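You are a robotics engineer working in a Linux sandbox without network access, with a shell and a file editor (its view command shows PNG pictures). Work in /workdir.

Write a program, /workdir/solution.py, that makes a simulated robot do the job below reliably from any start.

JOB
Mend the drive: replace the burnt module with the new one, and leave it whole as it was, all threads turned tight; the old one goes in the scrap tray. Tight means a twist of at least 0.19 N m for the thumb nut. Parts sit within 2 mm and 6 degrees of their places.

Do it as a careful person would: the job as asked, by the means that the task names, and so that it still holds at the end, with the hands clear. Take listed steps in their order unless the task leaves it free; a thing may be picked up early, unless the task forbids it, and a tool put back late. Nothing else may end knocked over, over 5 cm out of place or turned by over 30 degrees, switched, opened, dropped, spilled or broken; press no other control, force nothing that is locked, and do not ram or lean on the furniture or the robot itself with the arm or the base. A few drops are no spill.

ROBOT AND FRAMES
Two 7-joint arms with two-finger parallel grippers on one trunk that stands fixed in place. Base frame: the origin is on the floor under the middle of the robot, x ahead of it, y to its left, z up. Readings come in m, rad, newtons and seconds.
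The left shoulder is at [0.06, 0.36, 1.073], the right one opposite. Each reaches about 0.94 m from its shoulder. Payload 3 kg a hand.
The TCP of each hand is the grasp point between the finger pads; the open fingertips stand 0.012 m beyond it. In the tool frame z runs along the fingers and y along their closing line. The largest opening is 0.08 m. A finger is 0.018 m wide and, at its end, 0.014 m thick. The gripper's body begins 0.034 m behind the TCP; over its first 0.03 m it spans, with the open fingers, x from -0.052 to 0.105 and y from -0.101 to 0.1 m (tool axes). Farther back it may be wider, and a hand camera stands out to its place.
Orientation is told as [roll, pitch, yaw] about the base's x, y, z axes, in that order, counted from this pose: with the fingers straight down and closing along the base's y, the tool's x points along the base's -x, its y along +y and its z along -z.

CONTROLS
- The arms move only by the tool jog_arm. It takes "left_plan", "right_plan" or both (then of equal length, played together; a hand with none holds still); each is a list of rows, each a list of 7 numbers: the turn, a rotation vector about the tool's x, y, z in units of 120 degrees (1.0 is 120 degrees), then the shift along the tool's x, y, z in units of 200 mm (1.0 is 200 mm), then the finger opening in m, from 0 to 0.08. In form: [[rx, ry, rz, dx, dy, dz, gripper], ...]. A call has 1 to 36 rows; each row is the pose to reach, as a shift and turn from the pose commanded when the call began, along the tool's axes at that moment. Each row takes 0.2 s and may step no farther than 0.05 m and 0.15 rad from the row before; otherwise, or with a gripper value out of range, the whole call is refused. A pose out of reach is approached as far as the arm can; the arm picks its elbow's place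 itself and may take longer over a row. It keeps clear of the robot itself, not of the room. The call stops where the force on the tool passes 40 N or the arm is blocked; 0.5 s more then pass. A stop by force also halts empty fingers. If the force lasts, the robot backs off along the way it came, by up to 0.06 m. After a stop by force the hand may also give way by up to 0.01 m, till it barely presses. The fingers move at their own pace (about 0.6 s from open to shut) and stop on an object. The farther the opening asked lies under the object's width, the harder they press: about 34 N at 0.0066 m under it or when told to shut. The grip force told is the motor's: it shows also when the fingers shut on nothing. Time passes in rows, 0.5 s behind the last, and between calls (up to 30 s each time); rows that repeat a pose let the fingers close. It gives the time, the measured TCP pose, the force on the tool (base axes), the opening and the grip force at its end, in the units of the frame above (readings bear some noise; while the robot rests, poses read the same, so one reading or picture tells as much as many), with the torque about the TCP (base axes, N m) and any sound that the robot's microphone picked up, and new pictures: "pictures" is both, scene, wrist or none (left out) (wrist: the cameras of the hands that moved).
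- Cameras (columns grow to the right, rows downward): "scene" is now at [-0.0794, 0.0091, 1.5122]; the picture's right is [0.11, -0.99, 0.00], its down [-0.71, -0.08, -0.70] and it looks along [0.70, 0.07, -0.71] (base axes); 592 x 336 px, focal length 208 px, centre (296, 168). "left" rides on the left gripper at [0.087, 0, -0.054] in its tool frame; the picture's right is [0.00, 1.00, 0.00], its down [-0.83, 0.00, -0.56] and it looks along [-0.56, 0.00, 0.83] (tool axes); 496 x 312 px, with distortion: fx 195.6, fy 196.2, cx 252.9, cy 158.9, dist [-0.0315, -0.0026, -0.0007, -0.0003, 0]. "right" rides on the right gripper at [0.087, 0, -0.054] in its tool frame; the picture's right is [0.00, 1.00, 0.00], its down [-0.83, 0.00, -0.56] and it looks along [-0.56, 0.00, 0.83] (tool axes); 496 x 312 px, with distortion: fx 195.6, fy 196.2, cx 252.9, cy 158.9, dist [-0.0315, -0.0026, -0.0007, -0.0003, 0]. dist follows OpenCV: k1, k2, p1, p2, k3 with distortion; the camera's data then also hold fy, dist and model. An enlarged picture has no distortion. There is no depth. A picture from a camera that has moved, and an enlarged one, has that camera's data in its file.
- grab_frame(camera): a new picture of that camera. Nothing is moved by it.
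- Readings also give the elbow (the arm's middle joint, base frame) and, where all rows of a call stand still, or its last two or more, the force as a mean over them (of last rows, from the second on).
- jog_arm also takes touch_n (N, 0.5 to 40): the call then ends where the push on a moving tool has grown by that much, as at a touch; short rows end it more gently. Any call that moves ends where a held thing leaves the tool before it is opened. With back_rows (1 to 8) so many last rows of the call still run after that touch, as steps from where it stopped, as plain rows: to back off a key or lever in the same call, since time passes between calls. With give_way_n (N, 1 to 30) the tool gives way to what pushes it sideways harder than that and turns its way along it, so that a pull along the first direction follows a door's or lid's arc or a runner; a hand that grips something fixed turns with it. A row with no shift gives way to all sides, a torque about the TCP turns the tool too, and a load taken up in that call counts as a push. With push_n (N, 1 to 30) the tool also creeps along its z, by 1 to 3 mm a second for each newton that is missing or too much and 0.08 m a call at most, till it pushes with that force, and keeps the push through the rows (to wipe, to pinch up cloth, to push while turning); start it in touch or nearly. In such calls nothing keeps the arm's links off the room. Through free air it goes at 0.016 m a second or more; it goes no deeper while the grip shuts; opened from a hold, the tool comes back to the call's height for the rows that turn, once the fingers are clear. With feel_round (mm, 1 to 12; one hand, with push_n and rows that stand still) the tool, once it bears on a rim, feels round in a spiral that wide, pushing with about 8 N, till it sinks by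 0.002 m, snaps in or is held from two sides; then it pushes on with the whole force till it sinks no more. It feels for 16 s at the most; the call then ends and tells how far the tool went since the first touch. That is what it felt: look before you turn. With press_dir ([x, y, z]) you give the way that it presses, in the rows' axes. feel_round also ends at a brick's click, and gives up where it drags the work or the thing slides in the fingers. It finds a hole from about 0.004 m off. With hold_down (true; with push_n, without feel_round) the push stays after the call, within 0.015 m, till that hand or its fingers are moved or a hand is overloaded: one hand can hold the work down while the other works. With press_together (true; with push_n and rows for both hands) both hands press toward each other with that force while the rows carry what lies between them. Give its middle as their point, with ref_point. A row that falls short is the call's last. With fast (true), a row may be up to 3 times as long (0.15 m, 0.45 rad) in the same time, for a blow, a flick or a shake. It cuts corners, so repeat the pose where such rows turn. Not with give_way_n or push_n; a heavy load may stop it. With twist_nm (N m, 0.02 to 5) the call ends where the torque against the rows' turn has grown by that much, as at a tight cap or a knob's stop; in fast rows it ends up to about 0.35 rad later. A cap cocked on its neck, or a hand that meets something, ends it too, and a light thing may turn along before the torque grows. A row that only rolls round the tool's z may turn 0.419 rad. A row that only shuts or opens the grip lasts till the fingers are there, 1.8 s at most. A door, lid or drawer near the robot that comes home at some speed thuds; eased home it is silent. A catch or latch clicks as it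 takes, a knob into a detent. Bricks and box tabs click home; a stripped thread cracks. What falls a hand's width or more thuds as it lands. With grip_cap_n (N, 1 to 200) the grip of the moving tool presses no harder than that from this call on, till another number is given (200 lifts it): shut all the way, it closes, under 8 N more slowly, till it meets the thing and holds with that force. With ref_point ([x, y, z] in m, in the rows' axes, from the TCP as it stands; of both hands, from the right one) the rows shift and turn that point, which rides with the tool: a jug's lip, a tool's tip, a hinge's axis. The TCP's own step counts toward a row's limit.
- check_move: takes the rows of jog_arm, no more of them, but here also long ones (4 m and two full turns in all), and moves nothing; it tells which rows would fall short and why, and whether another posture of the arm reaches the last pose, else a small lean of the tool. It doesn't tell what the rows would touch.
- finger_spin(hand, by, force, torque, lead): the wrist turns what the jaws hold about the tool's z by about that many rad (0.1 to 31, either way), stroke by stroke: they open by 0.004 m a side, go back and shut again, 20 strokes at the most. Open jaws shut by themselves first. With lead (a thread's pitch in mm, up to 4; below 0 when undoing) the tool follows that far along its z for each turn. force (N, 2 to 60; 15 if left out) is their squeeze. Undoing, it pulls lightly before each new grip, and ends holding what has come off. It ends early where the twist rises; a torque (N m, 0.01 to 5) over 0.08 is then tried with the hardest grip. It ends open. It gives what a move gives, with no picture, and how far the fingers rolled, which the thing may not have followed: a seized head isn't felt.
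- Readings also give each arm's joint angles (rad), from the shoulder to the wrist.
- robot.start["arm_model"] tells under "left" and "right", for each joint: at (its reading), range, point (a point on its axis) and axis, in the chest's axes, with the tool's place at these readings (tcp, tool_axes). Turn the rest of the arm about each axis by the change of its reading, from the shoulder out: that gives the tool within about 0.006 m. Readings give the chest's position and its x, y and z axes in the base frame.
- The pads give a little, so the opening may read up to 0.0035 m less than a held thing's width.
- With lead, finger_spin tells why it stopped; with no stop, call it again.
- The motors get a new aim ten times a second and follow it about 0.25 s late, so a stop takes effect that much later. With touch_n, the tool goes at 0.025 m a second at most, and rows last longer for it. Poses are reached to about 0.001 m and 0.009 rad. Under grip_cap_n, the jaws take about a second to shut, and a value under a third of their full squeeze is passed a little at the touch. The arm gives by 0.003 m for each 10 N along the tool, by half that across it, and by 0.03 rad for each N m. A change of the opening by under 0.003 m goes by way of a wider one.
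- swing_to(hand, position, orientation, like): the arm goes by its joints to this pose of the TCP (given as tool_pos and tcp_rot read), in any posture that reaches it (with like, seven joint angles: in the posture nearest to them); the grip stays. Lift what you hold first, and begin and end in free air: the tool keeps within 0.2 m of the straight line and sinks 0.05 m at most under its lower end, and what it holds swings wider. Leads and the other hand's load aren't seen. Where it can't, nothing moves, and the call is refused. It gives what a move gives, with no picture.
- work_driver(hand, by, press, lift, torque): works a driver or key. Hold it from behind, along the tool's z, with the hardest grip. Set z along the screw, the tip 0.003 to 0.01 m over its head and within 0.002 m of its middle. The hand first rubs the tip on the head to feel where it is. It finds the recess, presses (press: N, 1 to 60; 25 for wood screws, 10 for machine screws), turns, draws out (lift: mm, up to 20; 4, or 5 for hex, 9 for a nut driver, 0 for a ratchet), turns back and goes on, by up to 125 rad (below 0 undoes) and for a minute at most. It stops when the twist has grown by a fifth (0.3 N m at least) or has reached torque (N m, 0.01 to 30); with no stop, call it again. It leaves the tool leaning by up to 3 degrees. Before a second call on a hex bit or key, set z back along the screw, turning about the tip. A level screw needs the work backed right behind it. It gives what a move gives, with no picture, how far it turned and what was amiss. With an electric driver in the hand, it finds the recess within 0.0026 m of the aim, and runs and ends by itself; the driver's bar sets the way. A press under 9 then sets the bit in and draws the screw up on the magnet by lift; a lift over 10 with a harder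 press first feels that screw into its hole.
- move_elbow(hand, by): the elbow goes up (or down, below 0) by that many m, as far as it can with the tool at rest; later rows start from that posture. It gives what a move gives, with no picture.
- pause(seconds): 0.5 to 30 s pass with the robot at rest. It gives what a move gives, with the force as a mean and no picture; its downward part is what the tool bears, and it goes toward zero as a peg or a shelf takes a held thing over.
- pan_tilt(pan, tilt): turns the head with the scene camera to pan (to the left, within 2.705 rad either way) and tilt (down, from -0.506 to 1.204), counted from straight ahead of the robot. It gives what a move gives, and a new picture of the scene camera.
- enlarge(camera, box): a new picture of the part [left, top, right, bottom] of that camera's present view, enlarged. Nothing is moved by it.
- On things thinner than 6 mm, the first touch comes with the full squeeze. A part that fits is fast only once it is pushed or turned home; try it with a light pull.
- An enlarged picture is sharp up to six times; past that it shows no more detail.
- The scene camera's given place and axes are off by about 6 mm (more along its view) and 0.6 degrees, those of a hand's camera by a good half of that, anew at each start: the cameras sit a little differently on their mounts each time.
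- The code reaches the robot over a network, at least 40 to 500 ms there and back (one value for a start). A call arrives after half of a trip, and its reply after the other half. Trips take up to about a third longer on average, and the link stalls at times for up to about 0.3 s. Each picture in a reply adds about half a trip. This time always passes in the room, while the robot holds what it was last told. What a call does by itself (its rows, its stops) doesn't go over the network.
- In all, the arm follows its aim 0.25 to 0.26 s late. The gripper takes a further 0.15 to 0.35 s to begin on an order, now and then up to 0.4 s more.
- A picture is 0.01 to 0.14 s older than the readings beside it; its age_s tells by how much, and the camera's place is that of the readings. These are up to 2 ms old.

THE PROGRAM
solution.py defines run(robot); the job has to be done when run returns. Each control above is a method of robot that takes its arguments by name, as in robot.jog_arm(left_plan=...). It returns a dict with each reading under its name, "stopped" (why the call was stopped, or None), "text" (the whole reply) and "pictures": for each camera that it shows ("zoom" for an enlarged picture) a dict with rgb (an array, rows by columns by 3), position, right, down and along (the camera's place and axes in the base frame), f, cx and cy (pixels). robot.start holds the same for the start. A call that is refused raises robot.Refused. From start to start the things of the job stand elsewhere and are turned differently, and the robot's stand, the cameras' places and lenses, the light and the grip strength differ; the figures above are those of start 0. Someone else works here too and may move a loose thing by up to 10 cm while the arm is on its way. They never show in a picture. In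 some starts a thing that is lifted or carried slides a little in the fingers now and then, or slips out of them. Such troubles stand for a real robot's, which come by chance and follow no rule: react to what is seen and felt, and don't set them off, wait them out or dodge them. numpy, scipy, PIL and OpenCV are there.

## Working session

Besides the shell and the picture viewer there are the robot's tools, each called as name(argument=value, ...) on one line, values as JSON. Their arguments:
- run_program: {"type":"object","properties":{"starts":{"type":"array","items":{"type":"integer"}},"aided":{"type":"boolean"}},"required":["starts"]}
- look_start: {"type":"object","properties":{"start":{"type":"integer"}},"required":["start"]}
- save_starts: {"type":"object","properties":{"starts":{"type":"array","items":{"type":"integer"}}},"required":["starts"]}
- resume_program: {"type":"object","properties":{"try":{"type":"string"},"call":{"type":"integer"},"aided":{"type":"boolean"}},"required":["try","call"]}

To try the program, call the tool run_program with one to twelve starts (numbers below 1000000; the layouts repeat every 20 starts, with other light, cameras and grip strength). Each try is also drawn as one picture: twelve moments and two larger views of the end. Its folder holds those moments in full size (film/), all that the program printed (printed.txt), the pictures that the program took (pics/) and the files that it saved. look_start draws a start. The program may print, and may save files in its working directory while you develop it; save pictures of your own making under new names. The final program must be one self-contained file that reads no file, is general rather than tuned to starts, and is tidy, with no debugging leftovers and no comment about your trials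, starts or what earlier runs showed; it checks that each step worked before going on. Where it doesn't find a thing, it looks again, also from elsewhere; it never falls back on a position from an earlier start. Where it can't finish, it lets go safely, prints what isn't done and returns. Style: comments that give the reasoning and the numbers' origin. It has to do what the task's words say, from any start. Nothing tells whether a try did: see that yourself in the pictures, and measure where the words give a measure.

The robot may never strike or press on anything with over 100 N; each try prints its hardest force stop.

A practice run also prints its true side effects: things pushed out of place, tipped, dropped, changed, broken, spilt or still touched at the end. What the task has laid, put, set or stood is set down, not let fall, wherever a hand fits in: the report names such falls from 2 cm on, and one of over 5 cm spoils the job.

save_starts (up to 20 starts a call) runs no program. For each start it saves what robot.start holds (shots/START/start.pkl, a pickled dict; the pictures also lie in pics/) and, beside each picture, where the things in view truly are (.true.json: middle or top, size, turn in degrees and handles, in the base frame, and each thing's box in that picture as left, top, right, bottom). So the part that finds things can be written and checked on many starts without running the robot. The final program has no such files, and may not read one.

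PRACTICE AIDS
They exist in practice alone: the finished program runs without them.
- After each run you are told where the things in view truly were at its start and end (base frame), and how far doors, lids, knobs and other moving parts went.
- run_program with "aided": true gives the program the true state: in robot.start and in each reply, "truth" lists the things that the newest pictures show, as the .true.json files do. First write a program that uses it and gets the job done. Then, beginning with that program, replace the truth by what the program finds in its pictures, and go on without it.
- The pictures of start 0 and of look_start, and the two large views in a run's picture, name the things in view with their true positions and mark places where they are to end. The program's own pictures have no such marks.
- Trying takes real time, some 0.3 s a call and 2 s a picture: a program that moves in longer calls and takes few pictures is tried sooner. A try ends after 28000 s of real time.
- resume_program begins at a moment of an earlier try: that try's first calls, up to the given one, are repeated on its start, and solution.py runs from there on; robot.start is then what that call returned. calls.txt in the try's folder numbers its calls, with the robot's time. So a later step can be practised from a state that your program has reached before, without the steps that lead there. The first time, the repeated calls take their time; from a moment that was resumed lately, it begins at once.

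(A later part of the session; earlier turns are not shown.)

```bash
cd /workdir; cat src/c_eye.py src/d_hand.py
```

```text
# ---------------------------------------------------------------- pictures

MAT_RGB = np.array([115, 170, 140])  # the mat in even light; it is the white balance's reference
FAINT_EDGE = 0.03  # an edge this strong counts half; the cameras' grain stays well under it

# Hue (degrees), saturation and value ranges in a balanced picture.
COLOURS = {
    "green": ((105, 185), (0.12, 0.5), (0.2, 9)),
    "yellow": ((36, 68), (0.4, 1), (0.25, 9)),
    "blue": ((200, 255), (0.3, 1), (0.15, 9)),
    "red": ((-15, 13), (0.45, 1), (0.25, 9)),
    "copper": ((13, 36), (0.45, 1), (0.42, 9)),
    "pink": ((-40, 15), (0.08, 0.42), (0.5, 9)),
    "pale": ((0, 360), (0, 0.17), (0.3, 9)),
    "dark": ((0, 360), (0, 1), (0, 0.38)),
}


def sample(image, pixels, how=cv2.INTER_LINEAR):
    """The image's values at a table (rows x columns x 2) of pixel places; 0 outside."""
    return cv2.remap(image, np.float32(pixels), None, how)


def hull_mask(size, outlines):
    """A picture of the given (width, height) that is 1 within the hull of each set of pixels."""
    mask = np.zeros(size[::-1], np.uint8)
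    for pixels in outlines:
        cv2.fillConvexPoly(mask, cv2.convexHull(np.int32(np.round(pixels))), 1)
    return mask


class Camera:
    """A camera's geometry; mount is the true camera's pose in the told camera's frame."""

    def __init__(self, picture, mount):
        axes = np.column_stack([picture["right"], picture["down"], picture["along"]])
        self.told = frame(picture["position"], Rotation.from_matrix(axes).as_matrix())
        self.mount = mount
        self.focal = np.array([picture["f"], picture.get("fy", picture["f"])])
        self.centre = np.array([picture["cx"], picture["cy"]]) - 0.5  # told from the picture's corner
        self.dist = picture.get("dist", np.zeros(5))
        self.size = np.array(picture["rgb"].shape[1::-1])

    @property
    def pose(self):
        return self.told @ self.mount

    @property
    def eye(self):
        return self.pose[:3, 3]

    def project(self, points):
        local = carry(inv(self.pose), points)
        depth = np.maximum(local[..., 2], 0.01)
        x, y = local[..., 0] / depth, local[..., 1] / depth
        k1, k2, p1, p2, _ = self.dist
        r2 = np.minimum(x * x + y * y, 3.5)  # the lens's formula folds back beyond the picture
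        radial = 1 + k1 * r2 + k2 * r2 * r2
        bent = np.stack([x * radial + 2 * p1 * x * y + p2 * (r2 + 2 * x * x),
                         y * radial + 2 * p2 * x * y + p1 * (r2 + 2 * y * y)], -1)
        return self.centre + self.focal * bent

    def scale(self, points):
        """Pixels per m at these points."""
        return self.focal[0] / np.maximum(carry(inv(self.pose), points)[..., 2], 0.01)

    def normals(self, points, tangents):
        along = self.project(points + tangents * 1e-4) - self.project(points)
        return along[:, ::-1] * (1, -1) / (length(along)[:, None] + 1e-12)


class View(Camera):
    """A picture with its camera."""

    def __init__(self, picture, mount, balance=1.0):
        super().__init__(picture, mount)
        self.rgb = np.float32(picture["rgb"] * balance / 255)
        self.hsv = cv2.cvtColor(cv2.GaussianBlur(self.rgb, (0, 0), 0.7), cv2.COLOR_RGB2HSV)
        self.hand = []  # (shape, pose) of the fingers and of what they hold
        self.others = []  # the same for all else that may stand in the way
        # The structure tensor tells how strong an edge of any given direction is. The root
        # lifts the faint edges on the black parts.
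        smooth = cv2.GaussianBlur(np.sqrt(self.rgb / self.rgb.mean() + 0.02), (0, 0), 0.7)
        gx, gy = (cv2.Scharr(smooth, cv2.CV_32F, *way) / 32 for way in ((1, 0), (0, 1)))
        self.tensor = np.dstack([(gx * gx - gy * gy).sum(2), (2 * gx * gy).sum(2)])

    def coloured(self, *names):
        """A picture that is 1 where one of these colours is."""
        hue, saturation, value = np.moveaxis(self.hsv, 2, 0)
        found = np.zeros(hue.shape, bool)
        for (h0, h1), (s0, s1), (v0, v1) in (COLOURS[name] for name in names):
            found |= (((hue - h0) % 360 <= h1 - h0) & (s0 <= saturation) & (saturation <= s1)
                      & (v0 <= value) & (value <= v1))
        return np.float32(found)

    def shows(self, points, bodies=()):
        pixels = self.project(points)
        seen = ((pixels > 3) & (pixels < self.size - 4)).all(-1)
        for shape, pose in [*bodies, *self.hand, *self.others]:
            seen[seen] = ~shape.hides(pose, points[seen], self.eye)
        return seen

    def edges(self, bodies):
        """The points of the bodies' edges that the picture should show, their directions and their weights.

        Points that fall together in the picture share one weight, or a face seen edge-on would count most.
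        """
        parts = [shape.outline(pose, self.eye) for shape, pose in bodies]
        points, tangents = (np.vstack(part) for part in zip(*parts))
        seen = self.shows(points, bodies)
        cells = self.project(points[seen]) // max(1.5, 1.5 * MM * self.scale(points.mean(0)))
        _, cell, crowd = np.unique(cells @ (1, 10000), return_inverse=True, return_counts=True)
        return points[seen], tangents[seen], 1 / crowd[cell]

    def nearest_edges(self, points, normals, slack):
        """For each point: pixels along its normal to the likeliest edge, and how well that fits (0 to 1)."""
        sigma = np.maximum(slack * self.scale(points), 0.7)[:, None]
        steps = spread(min(2.5 * sigma.max() + 1, 40), 0.5)
        across = sample(self.tensor, self.project(points)[:, None] + steps[:, None] * normals[:, None])
        nx, ny = normals.T[..., None]
        energy = np.maximum(across[..., 0] * (nx * nx - ny * ny) + across[..., 1] * 2 * nx * ny, 0)
        before, here, after = energy[:, :-4], energy[:, 2:-2], energy[:, 4:]
        peak = (here > energy[:, 1:-3]) & (here >= energy[:, 3:-1])
        between = (after - before) / (2 * (2 * here - before - after) + 1e-12)
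        offset = steps[2:-2] + np.clip(between, -0.5, 0.5)
        fit = peak * here / (here + FAINT_EDGE ** 2) * np.exp(-0.5 * (offset / sigma) ** 2)
        best = np.arange(len(points)), fit.argmax(1)
        return offset[best], fit[best]

    def edge_maps(self, blur):
        """For eight directions of the normal: how near each pixel is to such an edge."""
        maps = []
        for angle in np.arange(8) * np.pi / 4:
            energy = np.maximum(self.tensor @ np.float32([np.cos(angle), np.sin(angle)]) - 0.5 * length(self.tensor), 0)
            near = cv2.dilate(energy / (energy + FAINT_EDGE ** 2), np.ones((2 * int(blur / 2) + 1,) * 2))
            near = cv2.GaussianBlur(near, (0, 0), blur / 2)
            maps.append(near - 0.5 * cv2.blur(near, (int(8 * blur) + 3,) * 2))  # clutter counts less
        return np.pad(maps, ((0, 0), (1, 1), (1, 1)))


# ---------------------------------------------------------------- fitting shapes to pictures

Fit = namedtuple("Fit", "share count pose")  # the share of so many edge points that the pictures bear out
NO_FIT = Fit(0.0, 1e9, np.eye(4))


def evidence(fit):
    """How far a fit stands out from chance, which bears out a fifth of any edges."""
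    return (fit.share - 0.2) * np.sqrt(fit.count)


def placed(parts, pose):
    return [(shape, pose @ where) for shape, where in parts]


def scan(views, parts, poses, shifts, step, keep):
    """Try each pose at each shift, step apart. Returns the best few poses that differ from each other."""
    charts = [view.edge_maps(max(1.0, 0.6 * step * view.scale(poses[0][:3, 3]))) for view in views]
    tries = []
    for pose in poses:
        scores, count = np.zeros(len(shifts)), 0.0
        for view, maps in zip(views, charts):
            points, tangents, weights = view.edges(placed(parts, pose))
            if len(points) >= 20:
                some = np.linspace(0, len(points) - 1, min(len(points), 60 + 100 // len(views))).astype(int)
                nx, ny = view.normals(points[some], tangents[some]).T
                way = np.round(np.arctan2(ny, nx) * 8 / np.pi).astype(int) % 8
                pixels = np.clip(view.project(points[some] + shifts[:, None]) + 1.5, 0, view.size + 1).astype(int)
                scores += np.average(maps[way, pixels[..., 1], pixels[..., 0]], 1, weights[some]) * weights.sum()
                count += weights.sum()
        if count:
            tries += [((scores[k] - 0.1 * count) / np.sqrt(count), pose, shifts[k]) for k in np.argsort(-scores)[:8]]
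    best = []
    for _, pose, shift in sorted(tries, key=lambda entry: -entry[0]):
        if all(np.any(np.array(apart(frame(shift) @ pose, other)) > (1.5 * step, 12 * DEG)) for other in best):
            best.append(frame(shift) @ pose)
            if len(best) == keep:
                break
    return best


def twist_rows(points, pulls, about):
    """How far small turns and shifts of the frame about move the points along the pulls."""
    return np.hstack([np.cross(points - about[:3, 3], pulls) @ about[:3, :3], pulls @ about[:3, :3]])


def nudged(pose, twist):
    return pose @ frame(twist[3:]) @ turn(twist[:3])


def refine(views, parts, pose, freedom, axes=None, slack=1.5 * MM, mount_freedom=np.zeros(6)):
    """Slide the parts, (shape, place in pose) each, onto the pictures' edges by Gauss-Newton steps.

    freedom is the expected error of pose: three turns and three shifts, in the given axes or else the
    base's. With mount_freedom the camera's mount is fitted too. Edges are first sought within slack, in
    the end within 0.3 mm.
    """
    about = frame(pose[:3, 3], None if axes is None else axes[:3, :3])
    place = inv(about) @ pose
    prior = np.concatenate([freedom, mount_freedom])
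    total = np.zeros(12)
    for slack in np.geomspace(slack, 0.3 * MM, 2 + int(2 * np.log(slack / (0.3 * MM)))):
        edges = [(view, *view.edges(placed(parts, about @ place))) for view in views]
        edges = [(view, carry(inv(about), points), tangents @ about[:3, :3], weights)
                 for view, points, tangents, weights in edges if len(points) >= 20]
        if not edges:
            return NO_FIT
        for _ in range(3):
            rows, offsets, fits = [], [], []
            for view, points, tangents, weights in edges:
                points = carry(about, points)
                pixels, scale = view.project(points), view.scale(points)
                normals = view.normals(points, tangents @ about[:3, :3].T)
                offset, fit = view.nearest_edges(points, normals, slack)
                pulls = np.stack([((view.project(points + 1e-5 * axis) - pixels) * normals).sum(1)
                                  for axis in np.eye(3)], 1) / (1e-5 * scale[:, None])
                rows.append(np.hstack([twist_rows(points, pulls, about), -twist_rows(points, pulls, view.pose)]))
                offsets.append(offset / scale)
                fits.append(fit * weights)
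            rows, offsets, fits = np.vstack(rows) * prior, np.concatenate(offsets), np.concatenate(fits)
            weighted = rows.T * fits / (1.5 * slack) ** 2
            step = np.linalg.solve(weighted @ rows + np.eye(12), weighted @ offsets - total)
            total += step
            about = nudged(about, (step * prior)[:6])
            for view in views:
                view.mount = nudged(view.mount, (step * prior)[6:])
    count = sum(weights.sum() for *_, weights in edges)
    return Fit(fits.sum() / (count + 10), count, about @ place)


# ---------------------------------------------------------------- the hand

WIDE = 0.08
SHOULDER = np.array([0.06, 0.36])
REACH = 0.78  # with the fingers down the left arm is stretched at 0.805 m from its shoulder
WRIST_MIDDLE = -0.75  # the last joint runs from -3.65 to 2.08 rad
WRIST_PLAY = 2.35  # a stroke from -3.1 to 1.6 rad is six of the nut's eight flats
FINGERS_DOWN = turn((0, np.pi, 0))


class Trouble(Exception):
    """A step went wrong; it may be tried again."""


def tool(position, yaw, lean=0.0, slope=0.0):
    """A tool pose with the fingers down. The camera trails the heading; lean tips the hand towards it.

    slope is that of the closing line.
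    """
    return standing(position, yaw) @ turn((slope, 0, 0)) @ FINGERS_DOWN @ turn((0, -lean, 0))


def backed(pose, back, up):
    """The tool pose drawn back, level, to its camera's side, and raised."""
    yaw = yaw_of(pose)
    return frame((-back * np.cos(yaw), -back * np.sin(yaw), up)) @ pose


def bearing(position):
    """The heading at which the last joint reads zero; it was read off the arm at several places."""
    return np.arctan2(position[1] - SHOULDER[1], position[0] - SHOULDER[0]) - 0.06


def wrist_of(pose):
    return WRIST_MIDDLE + wrap(yaw_of(pose) - bearing(pose[:3, 3]) - WRIST_MIDDLE)


def stretch_of(pose):
    """How far out from the shoulder the wrist is, some 0.2 m behind the TCP."""
    return length(carry(pose, (0, 0, -0.2))[:2] - SHOULDER)


def within_reach(position):
    out = np.array(position[:2]) - SHOULDER
    return np.array([*(SHOULDER + out * min(1, REACH / length(out))), position[2]])


class Hand:
    """One arm's moves and readings."""

    def __init__(self, robot, side):
        self.robot, self.side, self.opening = robot, side, WIDE
        self.read(robot.start)

    def read(self, reply):
        axes = Rotation.from_euler("xyz", reply[self.side + "_tcp_rot"]).as_matrix()
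        self.pose = frame(reply[self.side + "_tool_pos"], axes) @ FINGERS_DOWN
        self.gap = reply[self.side + "_finger_gap"]
        self.wrist = reply[self.side + "_joint angles"][6]
        self.twist = reply[self.side + "_torque"][2]  # what a nut sets against being tightened

    def play(self, rows, **options):
        """Run rows of (turn in rad, shift in m, opening). Returns why they were stopped, if so."""
        plan = [[float(value) for value in (*np.divide(spin, 120 * DEG), *np.divide(shift, 0.2), opening)]
                for spin, shift, opening in rows]
        reply = self.robot.jog_arm(**{self.side + "_plan": plan}, **options)
        self.read(reply)
        self.opening = rows[-1][2]
        return reply["stopped"]

    def way(self, path, step, angle):
        """Poses from the present one (left out) through those of the path, at most step and angle apart."""
        poses, wrist = [], self.wrist - WRIST_MIDDLE
        for start, end in zip((self.pose, *path), path):
            swing = wrap(yaw_of(end) - yaw_of(start))
            wrist += swing + bearing(start[:3, 3]) - bearing(end[:3, 3])
            if abs(swing) > 0.5:  # the long way round, if the last joint's range asks for it
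                swing, wrist = swing + wrap(wrist) - wrist, wrap(wrist)
            first, last = (turn(-UP * yaw_of(pose)) @ frame(axes=pose[:3, :3]) for pose in (start, end))
            tip, shift = rotvec_of(inv(first) @ last), end[:3, 3] - start[:3, 3]
            count = int(np.ceil(max(length(shift) / step, np.hypot(swing, length(tip)) / angle, 1)))
            poses += [standing(start[:3, 3] + share * shift, yaw_of(start) + share * swing) @ first @ turn(share * tip)
                      for share in np.arange(1, count + 1) / count]
        return poses

    def move(self, *path, opening=None, step=0.04, **options):
        """Go through the poses, counting from the measured pose. Returns why it was stopped, if so."""
        opening = self.opening if opening is None else opening
        poses = self.way(path, step, 0.12)
        while poses:
            rows = []
            while poses and len(rows) < 36 and (not rows or length(rows[-1][0]) < 2.8):
                aim = poses.pop(0)
                ahead = inv(self.pose) @ aim
                rows.append((rotvec_of(ahead), ahead[:3, 3], opening))
            stopped = self.play(rows, **options)
            distance, angle = apart(self.pose, aim)
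            if stopped or distance > 0.009 or angle > 0.1:
                return stopped or "the pose is out of reach"
            poses = poses and self.way(poses[:1], step, 0.12) + poses[1:]
        return None

    def grip(self, opening):
        return self.play([((0, 0, 0), (0, 0, 0), opening)])

    def roll(self, angle, opening, pitch=0.0, step=0.41, **options):
        """Set the fingers, then roll about them (clockwise from above), following a thread of that pitch."""
        count = max(1, int(np.ceil(abs(angle) / step)))
        angles = np.linspace(0, angle, count + 1)[0 if opening != self.opening else 1:]
        return self.play([(UP * part, UP * part * pitch / (2 * np.pi), opening) for part in angles], **options)
```

```bash
cd /workdir; cat src/e_bench.py src/f_look.py
```

```text
# ---------------------------------------------------------------- the things and the bench

class Thing:
    """Something of the job. Its pose is kept relative to its carrier: the drive, the tray, the hand or none."""

    def __init__(self, name, shape, size, colours, symmetry=2):
        self.name, self.shape, self.size = name, shape, np.array(size) * MM
        self.colours = self.top_colours = colours
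        self.symmetry = symmetry  # how often it looks the same in a full turn; 0 if it is round
        self.carrier, self.local, self.lost = None, None, False

    @property
    def pose(self):
        return self.local if self.carrier is None else self.carrier.pose @ self.local

    @property
    def middle(self):
        return carry(self.pose, UP * self.size[2] / 2)

    def put(self, pose, carrier=None):
        self.carrier, self.lost = carrier, False
        self.local = pose if carrier is None else inv(carrier.pose) @ pose

    def lose(self):
        self.put(self.pose)
        self.lost = True

    def filling(self, step):
        """Points all through its box, in its own frame."""
        xs, ys, zs = (np.linspace(-side / 2, side / 2, 2 + int(side / step)) for side in self.size)
        return grid(xs, ys, zs + self.size[2] / 2)

    @lru_cache(maxsize=1000)
    def laid(self, heading, angle):
        """Its pose when tipped by angle about a level axis of its own (in degrees), resting on the origin."""
        tipped = turn(np.array([np.cos(heading * DEG), np.sin(heading * DEG), 0]) * angle * DEG) @ frame(-UP * self.size[2] / 2)
        return raised(tipped, -self.shape.lowest(tipped))


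class Part(Thing):
    """A thing that the hand takes. seat is its place in the drive, grips are tool poses in its own frame.

    The pads hold it by its core: length and width, and lower and upper end, in mm.
    """

    def __init__(self, name, shape, size, colours, seat, grips, core, symmetry=2):
        super().__init__(name, shape, size, colours, symmetry)
        self.seat, self.grips, self.core = seat, grips, np.array(core) * MM
        self.width, self.is_scrap = self.core[0], False  # scrap may lie upside down

    def loose_grips(self):
        """Grips for it however it lies: (tool pose in its frame, width between the pads, area held in m2)."""
        pad = grid(spread(8 * MM, 2 * MM), [0], np.arange(-5, 12, 2) * MM)
        dx, dy, low, high = self.core
        for quarter in np.arange(0, 4, 1 if self.symmetry else 0.25):
            face, width = ((dy, dx) if quarter % 2 else (dx, dy)) if self.symmetry else (dx / 2, dx)
            middle = standing(UP * (low + high) / 2, quarter * np.pi / 2)
            half, slope = np.array([face, high - low]) / 2, np.arcsin((self.pose @ middle)[2, 1])
            if abs(slope) > 20 * DEG:
                continue
            for lean in np.array([-55, -50, -40, -25, -10, 0, 10, 20, 30, 35]) * DEG:
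                axes = (inv(self.pose @ middle) @ tool((0, 0, 0), yaw_of(self.pose @ middle), lean, slope))[:3, :3]
                for bite in grid(spread(half[0] + 4 * MM, 4 * MM), [0], spread(half[1] + 4 * MM, 2 * MM)):
                    grip = frame(bite, axes) @ frame((0, 0, -8 * MM))
                    area = np.all(np.abs(carry(grip, pad)[:, ::2]) < half, 1).sum() * (2 * MM) ** 2
                    if area > 45 * MM ** 2:
                        yield middle @ grip, width, area

    def rest(self, grip):
        """How it is best set down from a grip: (cost, its pose as it touches z = 0, its pose once it has settled).

        The hand leans by some 80 degrees in all before it meets the bench, and a part tips the last 10 by
        itself. So it gets a quarter turn nearer to upright each time. Each quarter that is left costs 1.
        """
        line, options = round(yaw_of(grip) / DEG) + 90, []  # the closing line's heading in its frame
        for quarters in (0, 1, -1, 2):
            settled = self.laid(line, 90 * quarters)
            left = 0 if quarters == 2 and self.is_scrap else abs(quarters)
            left += 3 * (np.abs(settled[2, :3]) @ self.size > 0.06)  # a layer can't stand on its lug
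            for short in (0, -5, 5, -10, 10):
                touching = self.laid(line, 90 * quarters + short)
                pose = touching @ grip
                scrape = max(0, 1.2 * MM - (hand_cloud(self.width) @ pose[2, :3]).min() - pose[2, 3])
                sags = max(0, 119 * DEG - tilt_of(pose))  # beyond 60 degrees the wrist comes near the bench
                options.append((left + abs(short) / 50 + 2000 * scrape + 20 * sags, touching, settled))
        return min(options, key=lambda option: option[0])


def module(name, colours, sides=()):
    # The studs are in the way of an upright hand. So it takes the module's near end, the fingertips
    # 14 mm from the middle and 7 mm over the foot (the socket is 4 high), and leans away from the studs.
    grips = [backed(tool((0, 0, 6.8 * MM), yaw, 17 * DEG), 14.2 * MM, 0) @ frame((0, 0, -12 * MM))
             for yaw in (np.pi / 2, -np.pi / 2)]
    part = Part(name, module_shape(), (40, 32, 14), colours, frame(UP * BOARD_TOP * MM), grips, (40, 32, 0, 12.4))
    part.colours = colours + sides
    return part


def layer(name, shape, height, colours, foot, grip_height):
    grips = [tool((0, 0, grip_height * MM), yaw) for yaw in (0, np.pi)]
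    return Part(name, shape, (88, 50, height), colours, frame(UP * foot * MM), grips, (50, 50, 0, height))


def thumb_nut(name, side):
    # The fingertips stay 4 mm over the foot, clear of the guard. The rim grips as eight flats; on a tight
    # nut a corner points along the drive.
    grips = [tool((0, 0, 16 * MM), flat * np.pi / 4) for flat in range(8)]
    seat = standing(np.array([STUD_X * side, 0, 83]) * MM, np.pi / 8)
    return Part(name, nut_shape(), (26, 26, 15), ("pale",), seat, grips, (24.5, 24.5, 5.4, 15), symmetry=0)


class Bench:
    """The bench from above, in cells of 2 mm: where there is free mat, and how high things stand."""

    CELL = 2 * MM
    CORNER = np.array([0.1, -0.6])
    SIZE = (560, 700)

    def __init__(self):
        xs, ys = (corner + np.arange(count) * self.CELL for corner, count in zip(self.CORNER, self.SIZE))
        self.places = np.dstack([*np.meshgrid(xs, ys), np.full(self.SIZE[::-1], BENCH)])
        self.mat = self.top = np.zeros(self.SIZE[::-1], bool)
        self.strangers = np.zeros(self.SIZE[::-1], np.float32)

    def cells(self, points):
        return (points[..., :2] - self.CORNER) / self.CELL

    def at(self, chart, points):
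        column, row = np.moveaxis(np.clip(self.cells(points) + 0.5, 0, np.array(self.SIZE) - 1).astype(int), -1, 0)
        return chart[row, column]

    def chart(self, view, image, height=0.0):
        """The image laid on a level plane at that height over the bench."""
        return sample(image, view.project(self.places + UP * height))

    def distance(self, region):
        """For each cell of the region, the way to the nearest cell outside it."""
        return cv2.distanceTransform(np.uint8(region), cv2.DIST_L2, 5) * self.CELL

    def see_mat(self, views):
        """The mat is the largest green patch, and the bench top is the rectangle round it."""
        green = np.any([self.chart(view, view.coloured("green")) > 0.7 for view in views], 0)
        count, labels, stats, _ = cv2.connectedComponentsWithStats(
            cv2.morphologyEx(np.uint8(green), cv2.MORPH_OPEN, np.ones((3, 3))))
        if count < 2 or stats[1:, cv2.CC_STAT_AREA].max() * self.CELL ** 2 < 0.03:
            return False
        self.mat = labels == 1 + stats[1:, cv2.CC_STAT_AREA].argmax()
        self.corners = cv2.boxPoints(cv2.minAreaRect(cv2.findNonZero(np.uint8(self.mat))))
        self.top = hull_mask(self.SIZE, [self.corners]) > 0
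        return True

    def see_strangers(self, views, bodies):
        """Whatever covers the mat and is none of the bodies gets a height that is on the safe side.

        Such things (leaflets that lean back, a reel stand) are at most 0.27 m high and rise
        by less than 2 in 1 from 0.04 m at their foot.
        """
        hulls = [hull for shape, pose in bodies for hull in shape.hulls(pose)]
        shadows = [self.cells(view.eye + (hull - view.eye) * ((BENCH - view.eye[2]) / (hull[:, 2:] - view.eye[2])))
                   for view in views for hull in hulls]
        known = cv2.dilate(hull_mask(self.SIZE, shadows), np.ones((9, 9))) > 0
        covered = cv2.morphologyEx(np.uint8(self.top & ~self.mat & ~known), cv2.MORPH_OPEN, np.ones((11, 11))) > 0
        self.strangers = np.minimum(0.04 + 2 * self.distance(covered | ~self.top), 0.27) * covered

    def relief(self, bodies, margin):
        """The height of everything, each thing widened by margin."""
        chart = np.full(self.SIZE[::-1], BENCH, np.float32)
        for hull in sorted((hull for shape, pose in bodies for hull in shape.hulls(pose)), key=lambda h: h[:, 2].max()):
            cv2.fillConvexPoly(chart, cv2.convexHull(np.int32(np.round(self.cells(hull)))), float(hull[:, 2].max()))
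        return cv2.dilate(np.maximum(chart, BENCH + self.strangers), np.ones((2 * round(margin / self.CELL) + 1,) * 2))

    def headroom(self, relief, points):
        return (points[:, 2] - self.at(relief, points)).min()


# ---------------------------------------------------------------- knowing where things are

SEEN = 0.42  # true fits bear out over half of a thing's edges, chance fits a third at most
GLIMPSED = 0.3  # enough for a find from afar, which a closer look checks
LEVEL = np.array([0, 0, 0.03, 2 * MM, 2 * MM, 0])  # freedom of a thing that stands on a known height
LOOSE = np.array([0.12, 0.12, 0.05, 3 * MM, 3 * MM, 4 * MM])  # of a thing that lies anyhow
PINCHED = np.array([0.005, 0.05, 0.005, 2 * MM, 0.4 * MM, 2 * MM])  # between the pads, in the tool's axes
MOUNT = np.array([0.006, 0.006, 0.006, 4 * MM, 4 * MM, 5 * MM])  # the hand camera's stated error
SPARE = 0.014  # height kept free under hand and load, which may slide some 5 mm in the fingers

# How a fallen part may be tipped, as (axis, angle): onto a face, or else propped on something.
LYING = [(0, 0), (0, 180), (0, 90), (90, 90)]
LEANING = [(axis, angle) for axis in (0, 90) for angle in range(18, 180, 18) if angle != 90]


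class Scene:
    """The things of the job, the looking for them, and moves that keep clear of them."""

    def __init__(self, robot):
        self.robot, self.hand, self.bench = robot, Hand(robot, "left"), Bench()
        self.lens = robot.start["pictures"]["left"]
        self.mount, self.balance, self.offsets = frame(), 1.0, []
        self.grasped = 0.0  # the fingers' gap when they took their load
        self.drive = Thing("drive", drive_shape(), (150, 110, 20), ("blue", "yellow"), symmetry=1)
        self.tray = Thing("scrap tray", tray_shape(), (110, 90, 25), ("red",))
        self.plate = Thing("spares plate", plate_shape(), (70, 60, 8), ("pink", "copper"))
        self.burnt, self.new = module("burnt module", ("dark",)), module("new module", ("copper",), ("pale",))
        self.burnt.is_scrap = True
        self.layers = [layer("heat sink", sink_shape(), 24, ("pale", "dark"), 34, 20),
                       layer("fan", fan_shape(), 15, ("dark", "red"), 58, 14.5),
                       layer("finger guard", guard_shape(), 10, ("yellow",), 73, 13.5)]
        self.nuts = [thumb_nut("first nut", 1), thumb_nut("second nut", -1)]
        self.parts = [self.burnt, self.new, *self.layers, *self.nuts]
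        for part in (self.burnt, *self.layers, *self.nuts):
            part.carrier, part.local = self.drive, part.seat
        self.note_offset(self.lens)

    @property
    def held(self):
        return next((part for part in self.parts if part.carrier is self.hand), None)

    def group(self, thing):
        """The thing and what it carries."""
        return [thing] + [part for part in self.parts if part.carrier is thing]

    def bodies(self, but=()):
        """(shape, pose) of what stands on the bench and has been found."""
        return [(thing.shape, thing.pose) for thing in (self.drive, self.tray, self.plate, *self.parts)
                if thing not in but and thing.carrier is not self.hand and not thing.lost
                and (thing.carrier or thing).local is not None]

    # ------------------------------------------------------------ pictures

    def note_offset(self, picture):
        """The camera's told pose is steadier than the tool's reading, so the tool's pose is taken from it."""
        told = Camera(picture, self.mount).told
        self.offsets.append(inv(self.hand.pose) @ told)
        mean = np.mean(self.offsets, 0)
        self.offset = frame(mean[:3, 3], Rotation.from_matrix(mean[:3, :3]).as_matrix())
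        self.hand.pose = told @ inv(self.offset)

    def look(self, points=None):
        """A picture of the hand's camera, enlarged round the points if any are given."""
        if points is None:
            picture = self.robot.grab_frame(camera="left")["pictures"]["left"]
        else:
            camera = Camera(self.lens, self.mount)
            camera.told = self.hand.pose @ self.offset
            pixels = np.clip(camera.project(points), 0, camera.size)
            half = camera.size / 2 * np.clip((np.ptp(pixels, axis=0) / camera.size).max(), 0.25, 1)
            middle = np.clip((pixels.min(0) + pixels.max(0)) / 2, half, camera.size - half)
            box = [int(round(side)) for side in (*(middle - half), *(middle + half))]
            picture = self.robot.enlarge(camera="left", box=box)["pictures"]["zoom"]
        self.note_offset(picture)
        view = View(picture, self.mount, self.balance)
        view.hand = [(fingers_shape(self.hand.gap), self.hand.pose)]
        if self.held:
            view.hand.append((self.held.shape, self.held.pose))
        return view

    def look_at(self, thing, margin=0.012):
        around = grid([-margin, margin], [-margin, margin], [-margin / 2, margin / 2])
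        points = np.vstack([hull for member in self.group(thing) for hull in member.shape.hulls(member.pose)])
        return self.look((points[:, None] + around).reshape(-1, 3))

    # ------------------------------------------------------------ fitting

    def match(self, views, thing, poses, shifts, step, freedom, axes=None, keep=3):
        """The best fit of the thing near any of the poses and shifts."""
        parts = [(member.shape, frame() if member is thing else member.local) for member in self.group(thing)]
        for view in views:
            view.others = self.bodies(but=self.group(thing))
        fits = [refine(views, parts, pose, freedom, axes, slack=max(0.6 * step, 1.5 * MM))
                for pose in poses[:1] + scan(views, parts, poses, shifts, step, keep)]
        fits = [fit._replace(share=fit.share * max(self.colour_share(view, thing, fit.pose) for view in views))
                for fit in fits]
        return max(fits, key=evidence)

    @staticmethod
    def colour_share(view, thing, pose):
        """1 if the thing's colours cover a good part of it. Glare and mirrored mat may take the rest."""
        points = carry(pose, (thing.filling(thing.size[1] / 8) - UP * thing.size[2]) * (0.8, 0.8, 0.5) + UP * thing.size[2])
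        points = points[view.shows(points)]
        if len(points) < 10:
            return 0.0
        return min(1.0, sample(view.coloured(*thing.colours), view.project(points)[None]).mean() / 0.25)

    @staticmethod
    def turned_as_before(thing, pose):
        """Of the poses that look alike, the one nearest to how the thing stood (or to the base's axes)."""
        before = frame() if thing.local is None else thing.pose
        count = thing.symmetry or 360
        return min((pose @ turn(UP * 2 * np.pi * k / count) for k in range(count)), key=lambda p: apart(p, before)[1])

    def spot(self, thing, view=None):
        """Measure a thing that stands within some 10 mm of where it is expected. False if it doesn't."""
        view = view or self.look_at(thing)
        step = 2 * MM
        swings = spread(8 * DEG, min(4 * DEG, 2 * step / thing.size[0])) if thing.symmetry else [0]
        poses = [standing(thing.pose[:3, 3], yaw) @ frame(axes=thing.pose[:3, :3]) for yaw in sorted(swings, key=abs)]
        freedom = LEVEL * (1, 1, 0, 1, 1, 1) if not thing.symmetry and tilt_of(thing.pose) < DEG else LEVEL
        fit = self.match([view], thing, poses, grid(spread(0.01, step), spread(0.01, step), [0]), step, freedom)
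        if fit.share < SEEN:
            return False
        thing.put(fit.pose, thing.carrier)
        if len(self.group(thing)) > 1:  # what it carries has some play, so its own edges have the last word
            view.others = self.bodies(but=[thing])
            own = refine([view], [(thing.shape, frame())], fit.pose, LEVEL, slack=0.6 * MM)
            thing.put(own.pose if own.share else fit.pose)
        return True

    def nut_height(self, nut, view):
        """How high over its seat the nut stands on its stud, or None if it isn't there."""
        seat = self.drive.pose @ nut.seat
        freedom = np.array([0.01, 0.01, 0, 0.2 * MM, 0.2 * MM, 2 * MM])
        fit = self.match([view], nut, [seat], grid([0], [0], np.arange(-2, 12) * MM), MM, freedom)
        if fit.share < SEEN:
            return None
        height = fit.pose[2, 3] - seat[2, 3]
        nut.put(standing(seat[:3, 3] + UP * height, yaw_of(nut.pose)), self.drive)
        return height

    def inspect_load(self):
        """Measure how the load sits in the fingers; it may have slid or swung about the closing line."""
        thing = self.held
        view = self.look_at(thing)
        view.hand = view.hand[:1]
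        for swing, slide in ((20 * DEG, 9 * MM), (60 * DEG, 15 * MM)):
            poses = [self.hand.pose @ turn((0, part, 0)) @ thing.local for part in sorted(spread(swing, 4 * DEG), key=abs)]
            shifts = grid(spread(slide, 1.5 * MM), [0], spread(slide, 1.5 * MM)) @ self.hand.pose[:3, :3].T
            fit = self.match([view], thing, poses, shifts, 1.5 * MM, PINCHED, self.hand.pose, keep=4)
            if fit.share >= SEEN:
                thing.put(fit.pose, self.hand)
                return True
        return False

    # ------------------------------------------------------------ searching

    def likely_places(self, view, thing, colours):
        """Where patches of the thing's colours and size lie, as points on whatever is under them."""
        others = [part for part in self.parts if part not in self.group(thing) and not part.lost
                  and (part.carrier or part).local is not None]
        hidden = [(part.shape, part.pose) for part in others] + view.hand
        hidden = hull_mask(view.size, [view.project(hull) for shape, pose in hidden for hull in shape.hulls(pose)])
        half = thing.size[2] / 2
        chart = self.bench.chart(view, view.coloured(*colours) * (1 - hidden), half)
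        chart *= self.bench.top & (self.bench.strangers == 0)
        side = thing.size[1] / self.bench.CELL
        patch = cv2.GaussianBlur(chart, (0, 0), side / 3) - cv2.GaussianBlur(chart, (0, 0), side)
        rows, columns = np.nonzero((patch == cv2.dilate(patch, np.ones((int(side) | 1,) * 2))) & (patch > 0.06))
        relief = self.bench.relief(self.bodies(but=self.group(thing)) if thing in self.parts else [], 0)
        places = []
        for k in np.argsort(-patch[rows, columns])[:5]:
            low = self.bench.places[rows[k], columns[k]] + UP * half
            ray = low + np.outer(np.linspace(0.1, 0, 101) / (view.eye[2] - low[2]), view.eye - low)
            floor = self.bench.at(relief, ray)
            sunk = ray[:, 2] - half - floor
            hit = np.argmax((sunk < 1e-5) & (sunk > -2 * MM))  # a ray that runs into a wall goes on behind it
            places.append(np.array([*ray[hit, :2], floor[hit]]))
        return places

    @staticmethod
    def attitudes(thing, tips, step):
        """The thing on the origin, tipped in each of these ways and at all headings."""
        poses = []
        for tipped in (thing.laid(*tip) for tip in tips):
            sweep = 2 * np.pi / (thing.symmetry or 360) if abs(tipped[2, 2]) > 0.99 else 2 * np.pi
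            poses += [turn(UP * yaw) @ tipped for yaw in np.arange(0, sweep, min(15 * DEG, 2.5 * step / thing.size[0]))]
        return poses

    def search(self, view, thing, tips=LYING[:1]):
        """Fits of the thing at the likely places of the picture."""
        reach = 0.006 + thing.size[0] / 8
        step = reach / 6
        shifts, poses = grid(spread(reach, step), spread(reach, step), [0]), self.attitudes(thing, tips, step)
        return [self.match([view], thing, [frame(place) @ pose for pose in poses], shifts, step, LEVEL, keep=2 + len(tips))
                for place in self.likely_places(view, thing, thing.top_colours if len(tips) == 1 else thing.colours)]

    def notice(self, thing, view):
        """Update a thing's place from a wide picture, if that should show it."""
        if thing.local is not None and view.shows(thing.middle[None]).any() and not self.spot(thing, view):
            fit = max(self.search(view, thing), key=evidence, default=NO_FIT)
            if fit.share >= SEEN:
                thing.put(self.turned_as_before(thing, fit.pose))

    def seek(self, thing):
        """Find a thing that was moved or has fallen: from above its last place, then from round about."""
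        last, is_part, checked = thing.pose, thing in self.parts, []
        if is_part:
            thing.lose()
        for ahead, aside, wrist in ((0, 0, -0.5), (0, 0, -2.6), (0, 0, 1.4), (-0.12, 0.15, -0.5), (-0.12, -0.15, -0.5),
                                    (0.1, 0.15, 0), (0.1, -0.15, -1)):
            heading = standing(last[:3, 3], bearing(last[:3, 3]) + wrist)
            self.travel(tool(within_reach([*carry(heading, (ahead - 0.03, aside, 0))[:2], BENCH + 0.2]), yaw_of(heading)))
            view = self.look()
            if is_part:  # these may have been moved as well, and the part may lie on one of them
                for support in (self.drive, self.tray, self.plate):
                    self.notice(support, view)
            fits = self.search(view, thing, LYING if is_part else LYING[:1])
            if is_part and not ahead:  # most often it has dropped straight down, perhaps along the studs
                near = self.look(last[:3, 3] + grid([-0.06, 0.06], [-0.06, 0.06], [BENCH - last[2, 3], 0]))
                drops = grid(spread(9 * MM, 3 * MM), spread(9 * MM, 3 * MM), np.arange(BENCH - last[2, 3], 3 * MM, 3 * MM))
                fits += [self.match([near], thing, [last], drops, 3 * MM, LOOSE), *self.search(near, thing, LYING)]
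            fits = [fit for fit in fits if fit.share >= GLIMPSED]
            for fit in sorted(fits, key=lambda fit: -evidence(fit) / (0.2 + apart(fit.pose, last)[0]))[:3]:
                middle = carry(fit.pose, UP * thing.size[2] / 2)
                if all(length(middle - other) > 0.012 for other in checked):
                    checked.append(middle)
                    if self.confirm(thing, fit.pose):
                        return
        raise Trouble(f"the {thing.name} isn't found")

    def confirm(self, thing, pose):
        """Check a find from close by. For a part, pictures from three sides settle how it lies."""
        before = thing.pose
        thing.put(self.turned_as_before(thing, pose))
        if thing not in self.parts:
            self.hover(thing, yaw_of(self.hand.pose))
            if self.spot(thing):
                return True
            thing.put(before)
            return False
        views = []
        for wrist in np.array([-2.1, 0, 2.1]) * (1 if self.hand.wrist < WRIST_MIDDLE else -1):
            self.hover(thing, bearing(thing.middle) + WRIST_MIDDLE + wrist)
            views.append(self.look_at(thing, 0.02))
        poses = [frame(thing.middle - carry(pose, UP * thing.size[2] / 2)) @ pose
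                 for pose in self.attitudes(thing, LYING + LEANING, 4 * MM)]
        shifts = grid(spread(0.012, 4 * MM), spread(0.012, 4 * MM), spread(0.008, 4 * MM))
        fit = self.match(views, thing, [thing.pose, *poses], shifts, 4 * MM, LOOSE, keep=12)
        if fit.share < SEEN or thing.shape.lowest(fit.pose) < BENCH - 3 * MM:
            thing.put(before)
            thing.lose()
            return False
        thing.put(self.turned_as_before(thing, fit.pose))
        return True

    # ------------------------------------------------------------ moving about

    def cloud(self, opening):
        """The hand and its load as points in the tool's frame."""
        if self.held:
            return np.vstack([hand_cloud(self.hand.gap), carry(self.held.local, self.held.filling(4 * MM))])
        return np.vstack([hand_cloud(opening), hand_cloud(self.hand.gap)])

    def check_load(self):
        thing = self.held
        if thing and self.hand.gap < self.grasped - 0.006:
            thing.lose()
            raise Trouble(f"the {thing.name} slipped out of the fingers")

    def go(self, *path, **options):
        """A move through free air."""
        stopped = self.hand.move(*path, **options)
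        self.check_load()
        if stopped:
            raise Trouble(f"the arm was stopped: {stopped}")

    def touch(self, target, force, step=2 * MM):
        """A slow move that ends at a touch. Returns how far it fell short."""
        self.hand.move(target, step=step, touch_n=force)
        self.check_load()
        return self.hand.pose[2, 3] - target[2, 3]

    def settle(self, target):
        """The joints stick, so a move ends up to some mm off; small moves take that out."""
        for _ in range(3):
            self.go(target, step=0.01)
            distance, angle = apart(self.hand.pose, target)
            if distance < 0.7 * MM and angle < 0.008:
                return
        if distance > 3 * MM or angle > 0.03:
            raise Trouble("the hand doesn't get to its place")

    def travel(self, target, opening=None):
        """Go there as low as is safe, so that a load that slips has no long fall."""
        cloud = self.cloud(self.hand.opening if opening is None else opening)
        relief = np.maximum(self.bench.relief(self.bodies(), 8 * MM), BENCH + 0.014)  # the tray may have been moved
        poses = [self.hand.pose, *self.hand.way([target], 0.008, 0.07)]
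        lowest = np.array([pose[2, 3] - self.bench.headroom(relief, carry(pose, cloud)) + SPARE for pose in poses])
        lowest[1:-1] = np.maximum(lowest[1:-1], np.maximum(lowest[:-2], lowest[2:]))  # the arm cuts corners
        lowest[[0, -1]] = np.maximum(lowest[[0, -1]], (poses[0][2, 3], target[2, 3]))
        corners = [0]  # of a string drawn taut over these heights
        while corners[-1] < len(poses) - 1:
            slopes = (lowest[corners[-1] + 1:] - lowest[corners[-1]]) / np.arange(1, len(poses) - corners[-1])
            corners.append(len(poses) - 1 - int(np.argmax(np.round(slopes[::-1], 5))))
        path = [raised(poses[k], lowest[k] - poses[k][2, 3]) for k in corners] + [target]
        path = [pose for last, pose in zip(poses[:1] + path, path) if pose is target or max(apart(last, pose)) > 1e-3]
        self.go(*path, opening=opening, step=0.025 if self.held else 0.04)

    def hover(self, thing, yaw, opening=WIDE):
        """Stand over the thing where the camera sees all of it between the fingers."""
        top = max(member.shape.highest(member.pose) for member in self.group(thing.carrier or thing))
        pose = tool(within_reach([*thing.middle[:2], top + 0.05]), yaw)
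        relief = self.bench.relief(self.bodies(), 8 * MM)
        room = self.bench.headroom(relief, carry(pose, self.cloud(opening)))
        self.travel(raised(pose, max(0, SPARE - room)), None if self.held else opening)

    def is_free(self, pose, opening, margin=MM):
        """Whether the open hand can come straight down to the pose, with that much to spare."""
        points, sky = carry(pose, hand_cloud(opening)), pose[:3, 3] + 10 * UP
        return (self.bench.headroom(BENCH + self.bench.strangers, points) > MM
                and not any(shape.hides(place, points, sky, margin).any() for shape, place in self.bodies()))

    def awkwardness(self, pose, cloud, relief):
        """A cost, about in m of extra way, for a tool pose that is cramped, far out or much turned."""
        return (30 * max(0, -self.bench.headroom(relief, carry(pose, cloud)))
                + 30 * max(0, stretch_of(pose) - REACH)
                + 2 * max(0, abs(wrist_of(pose) - WRIST_MIDDLE) - WRIST_PLAY - 0.2)
                + 0.02 * abs(wrist_of(pose) - self.hand.wrist))
```

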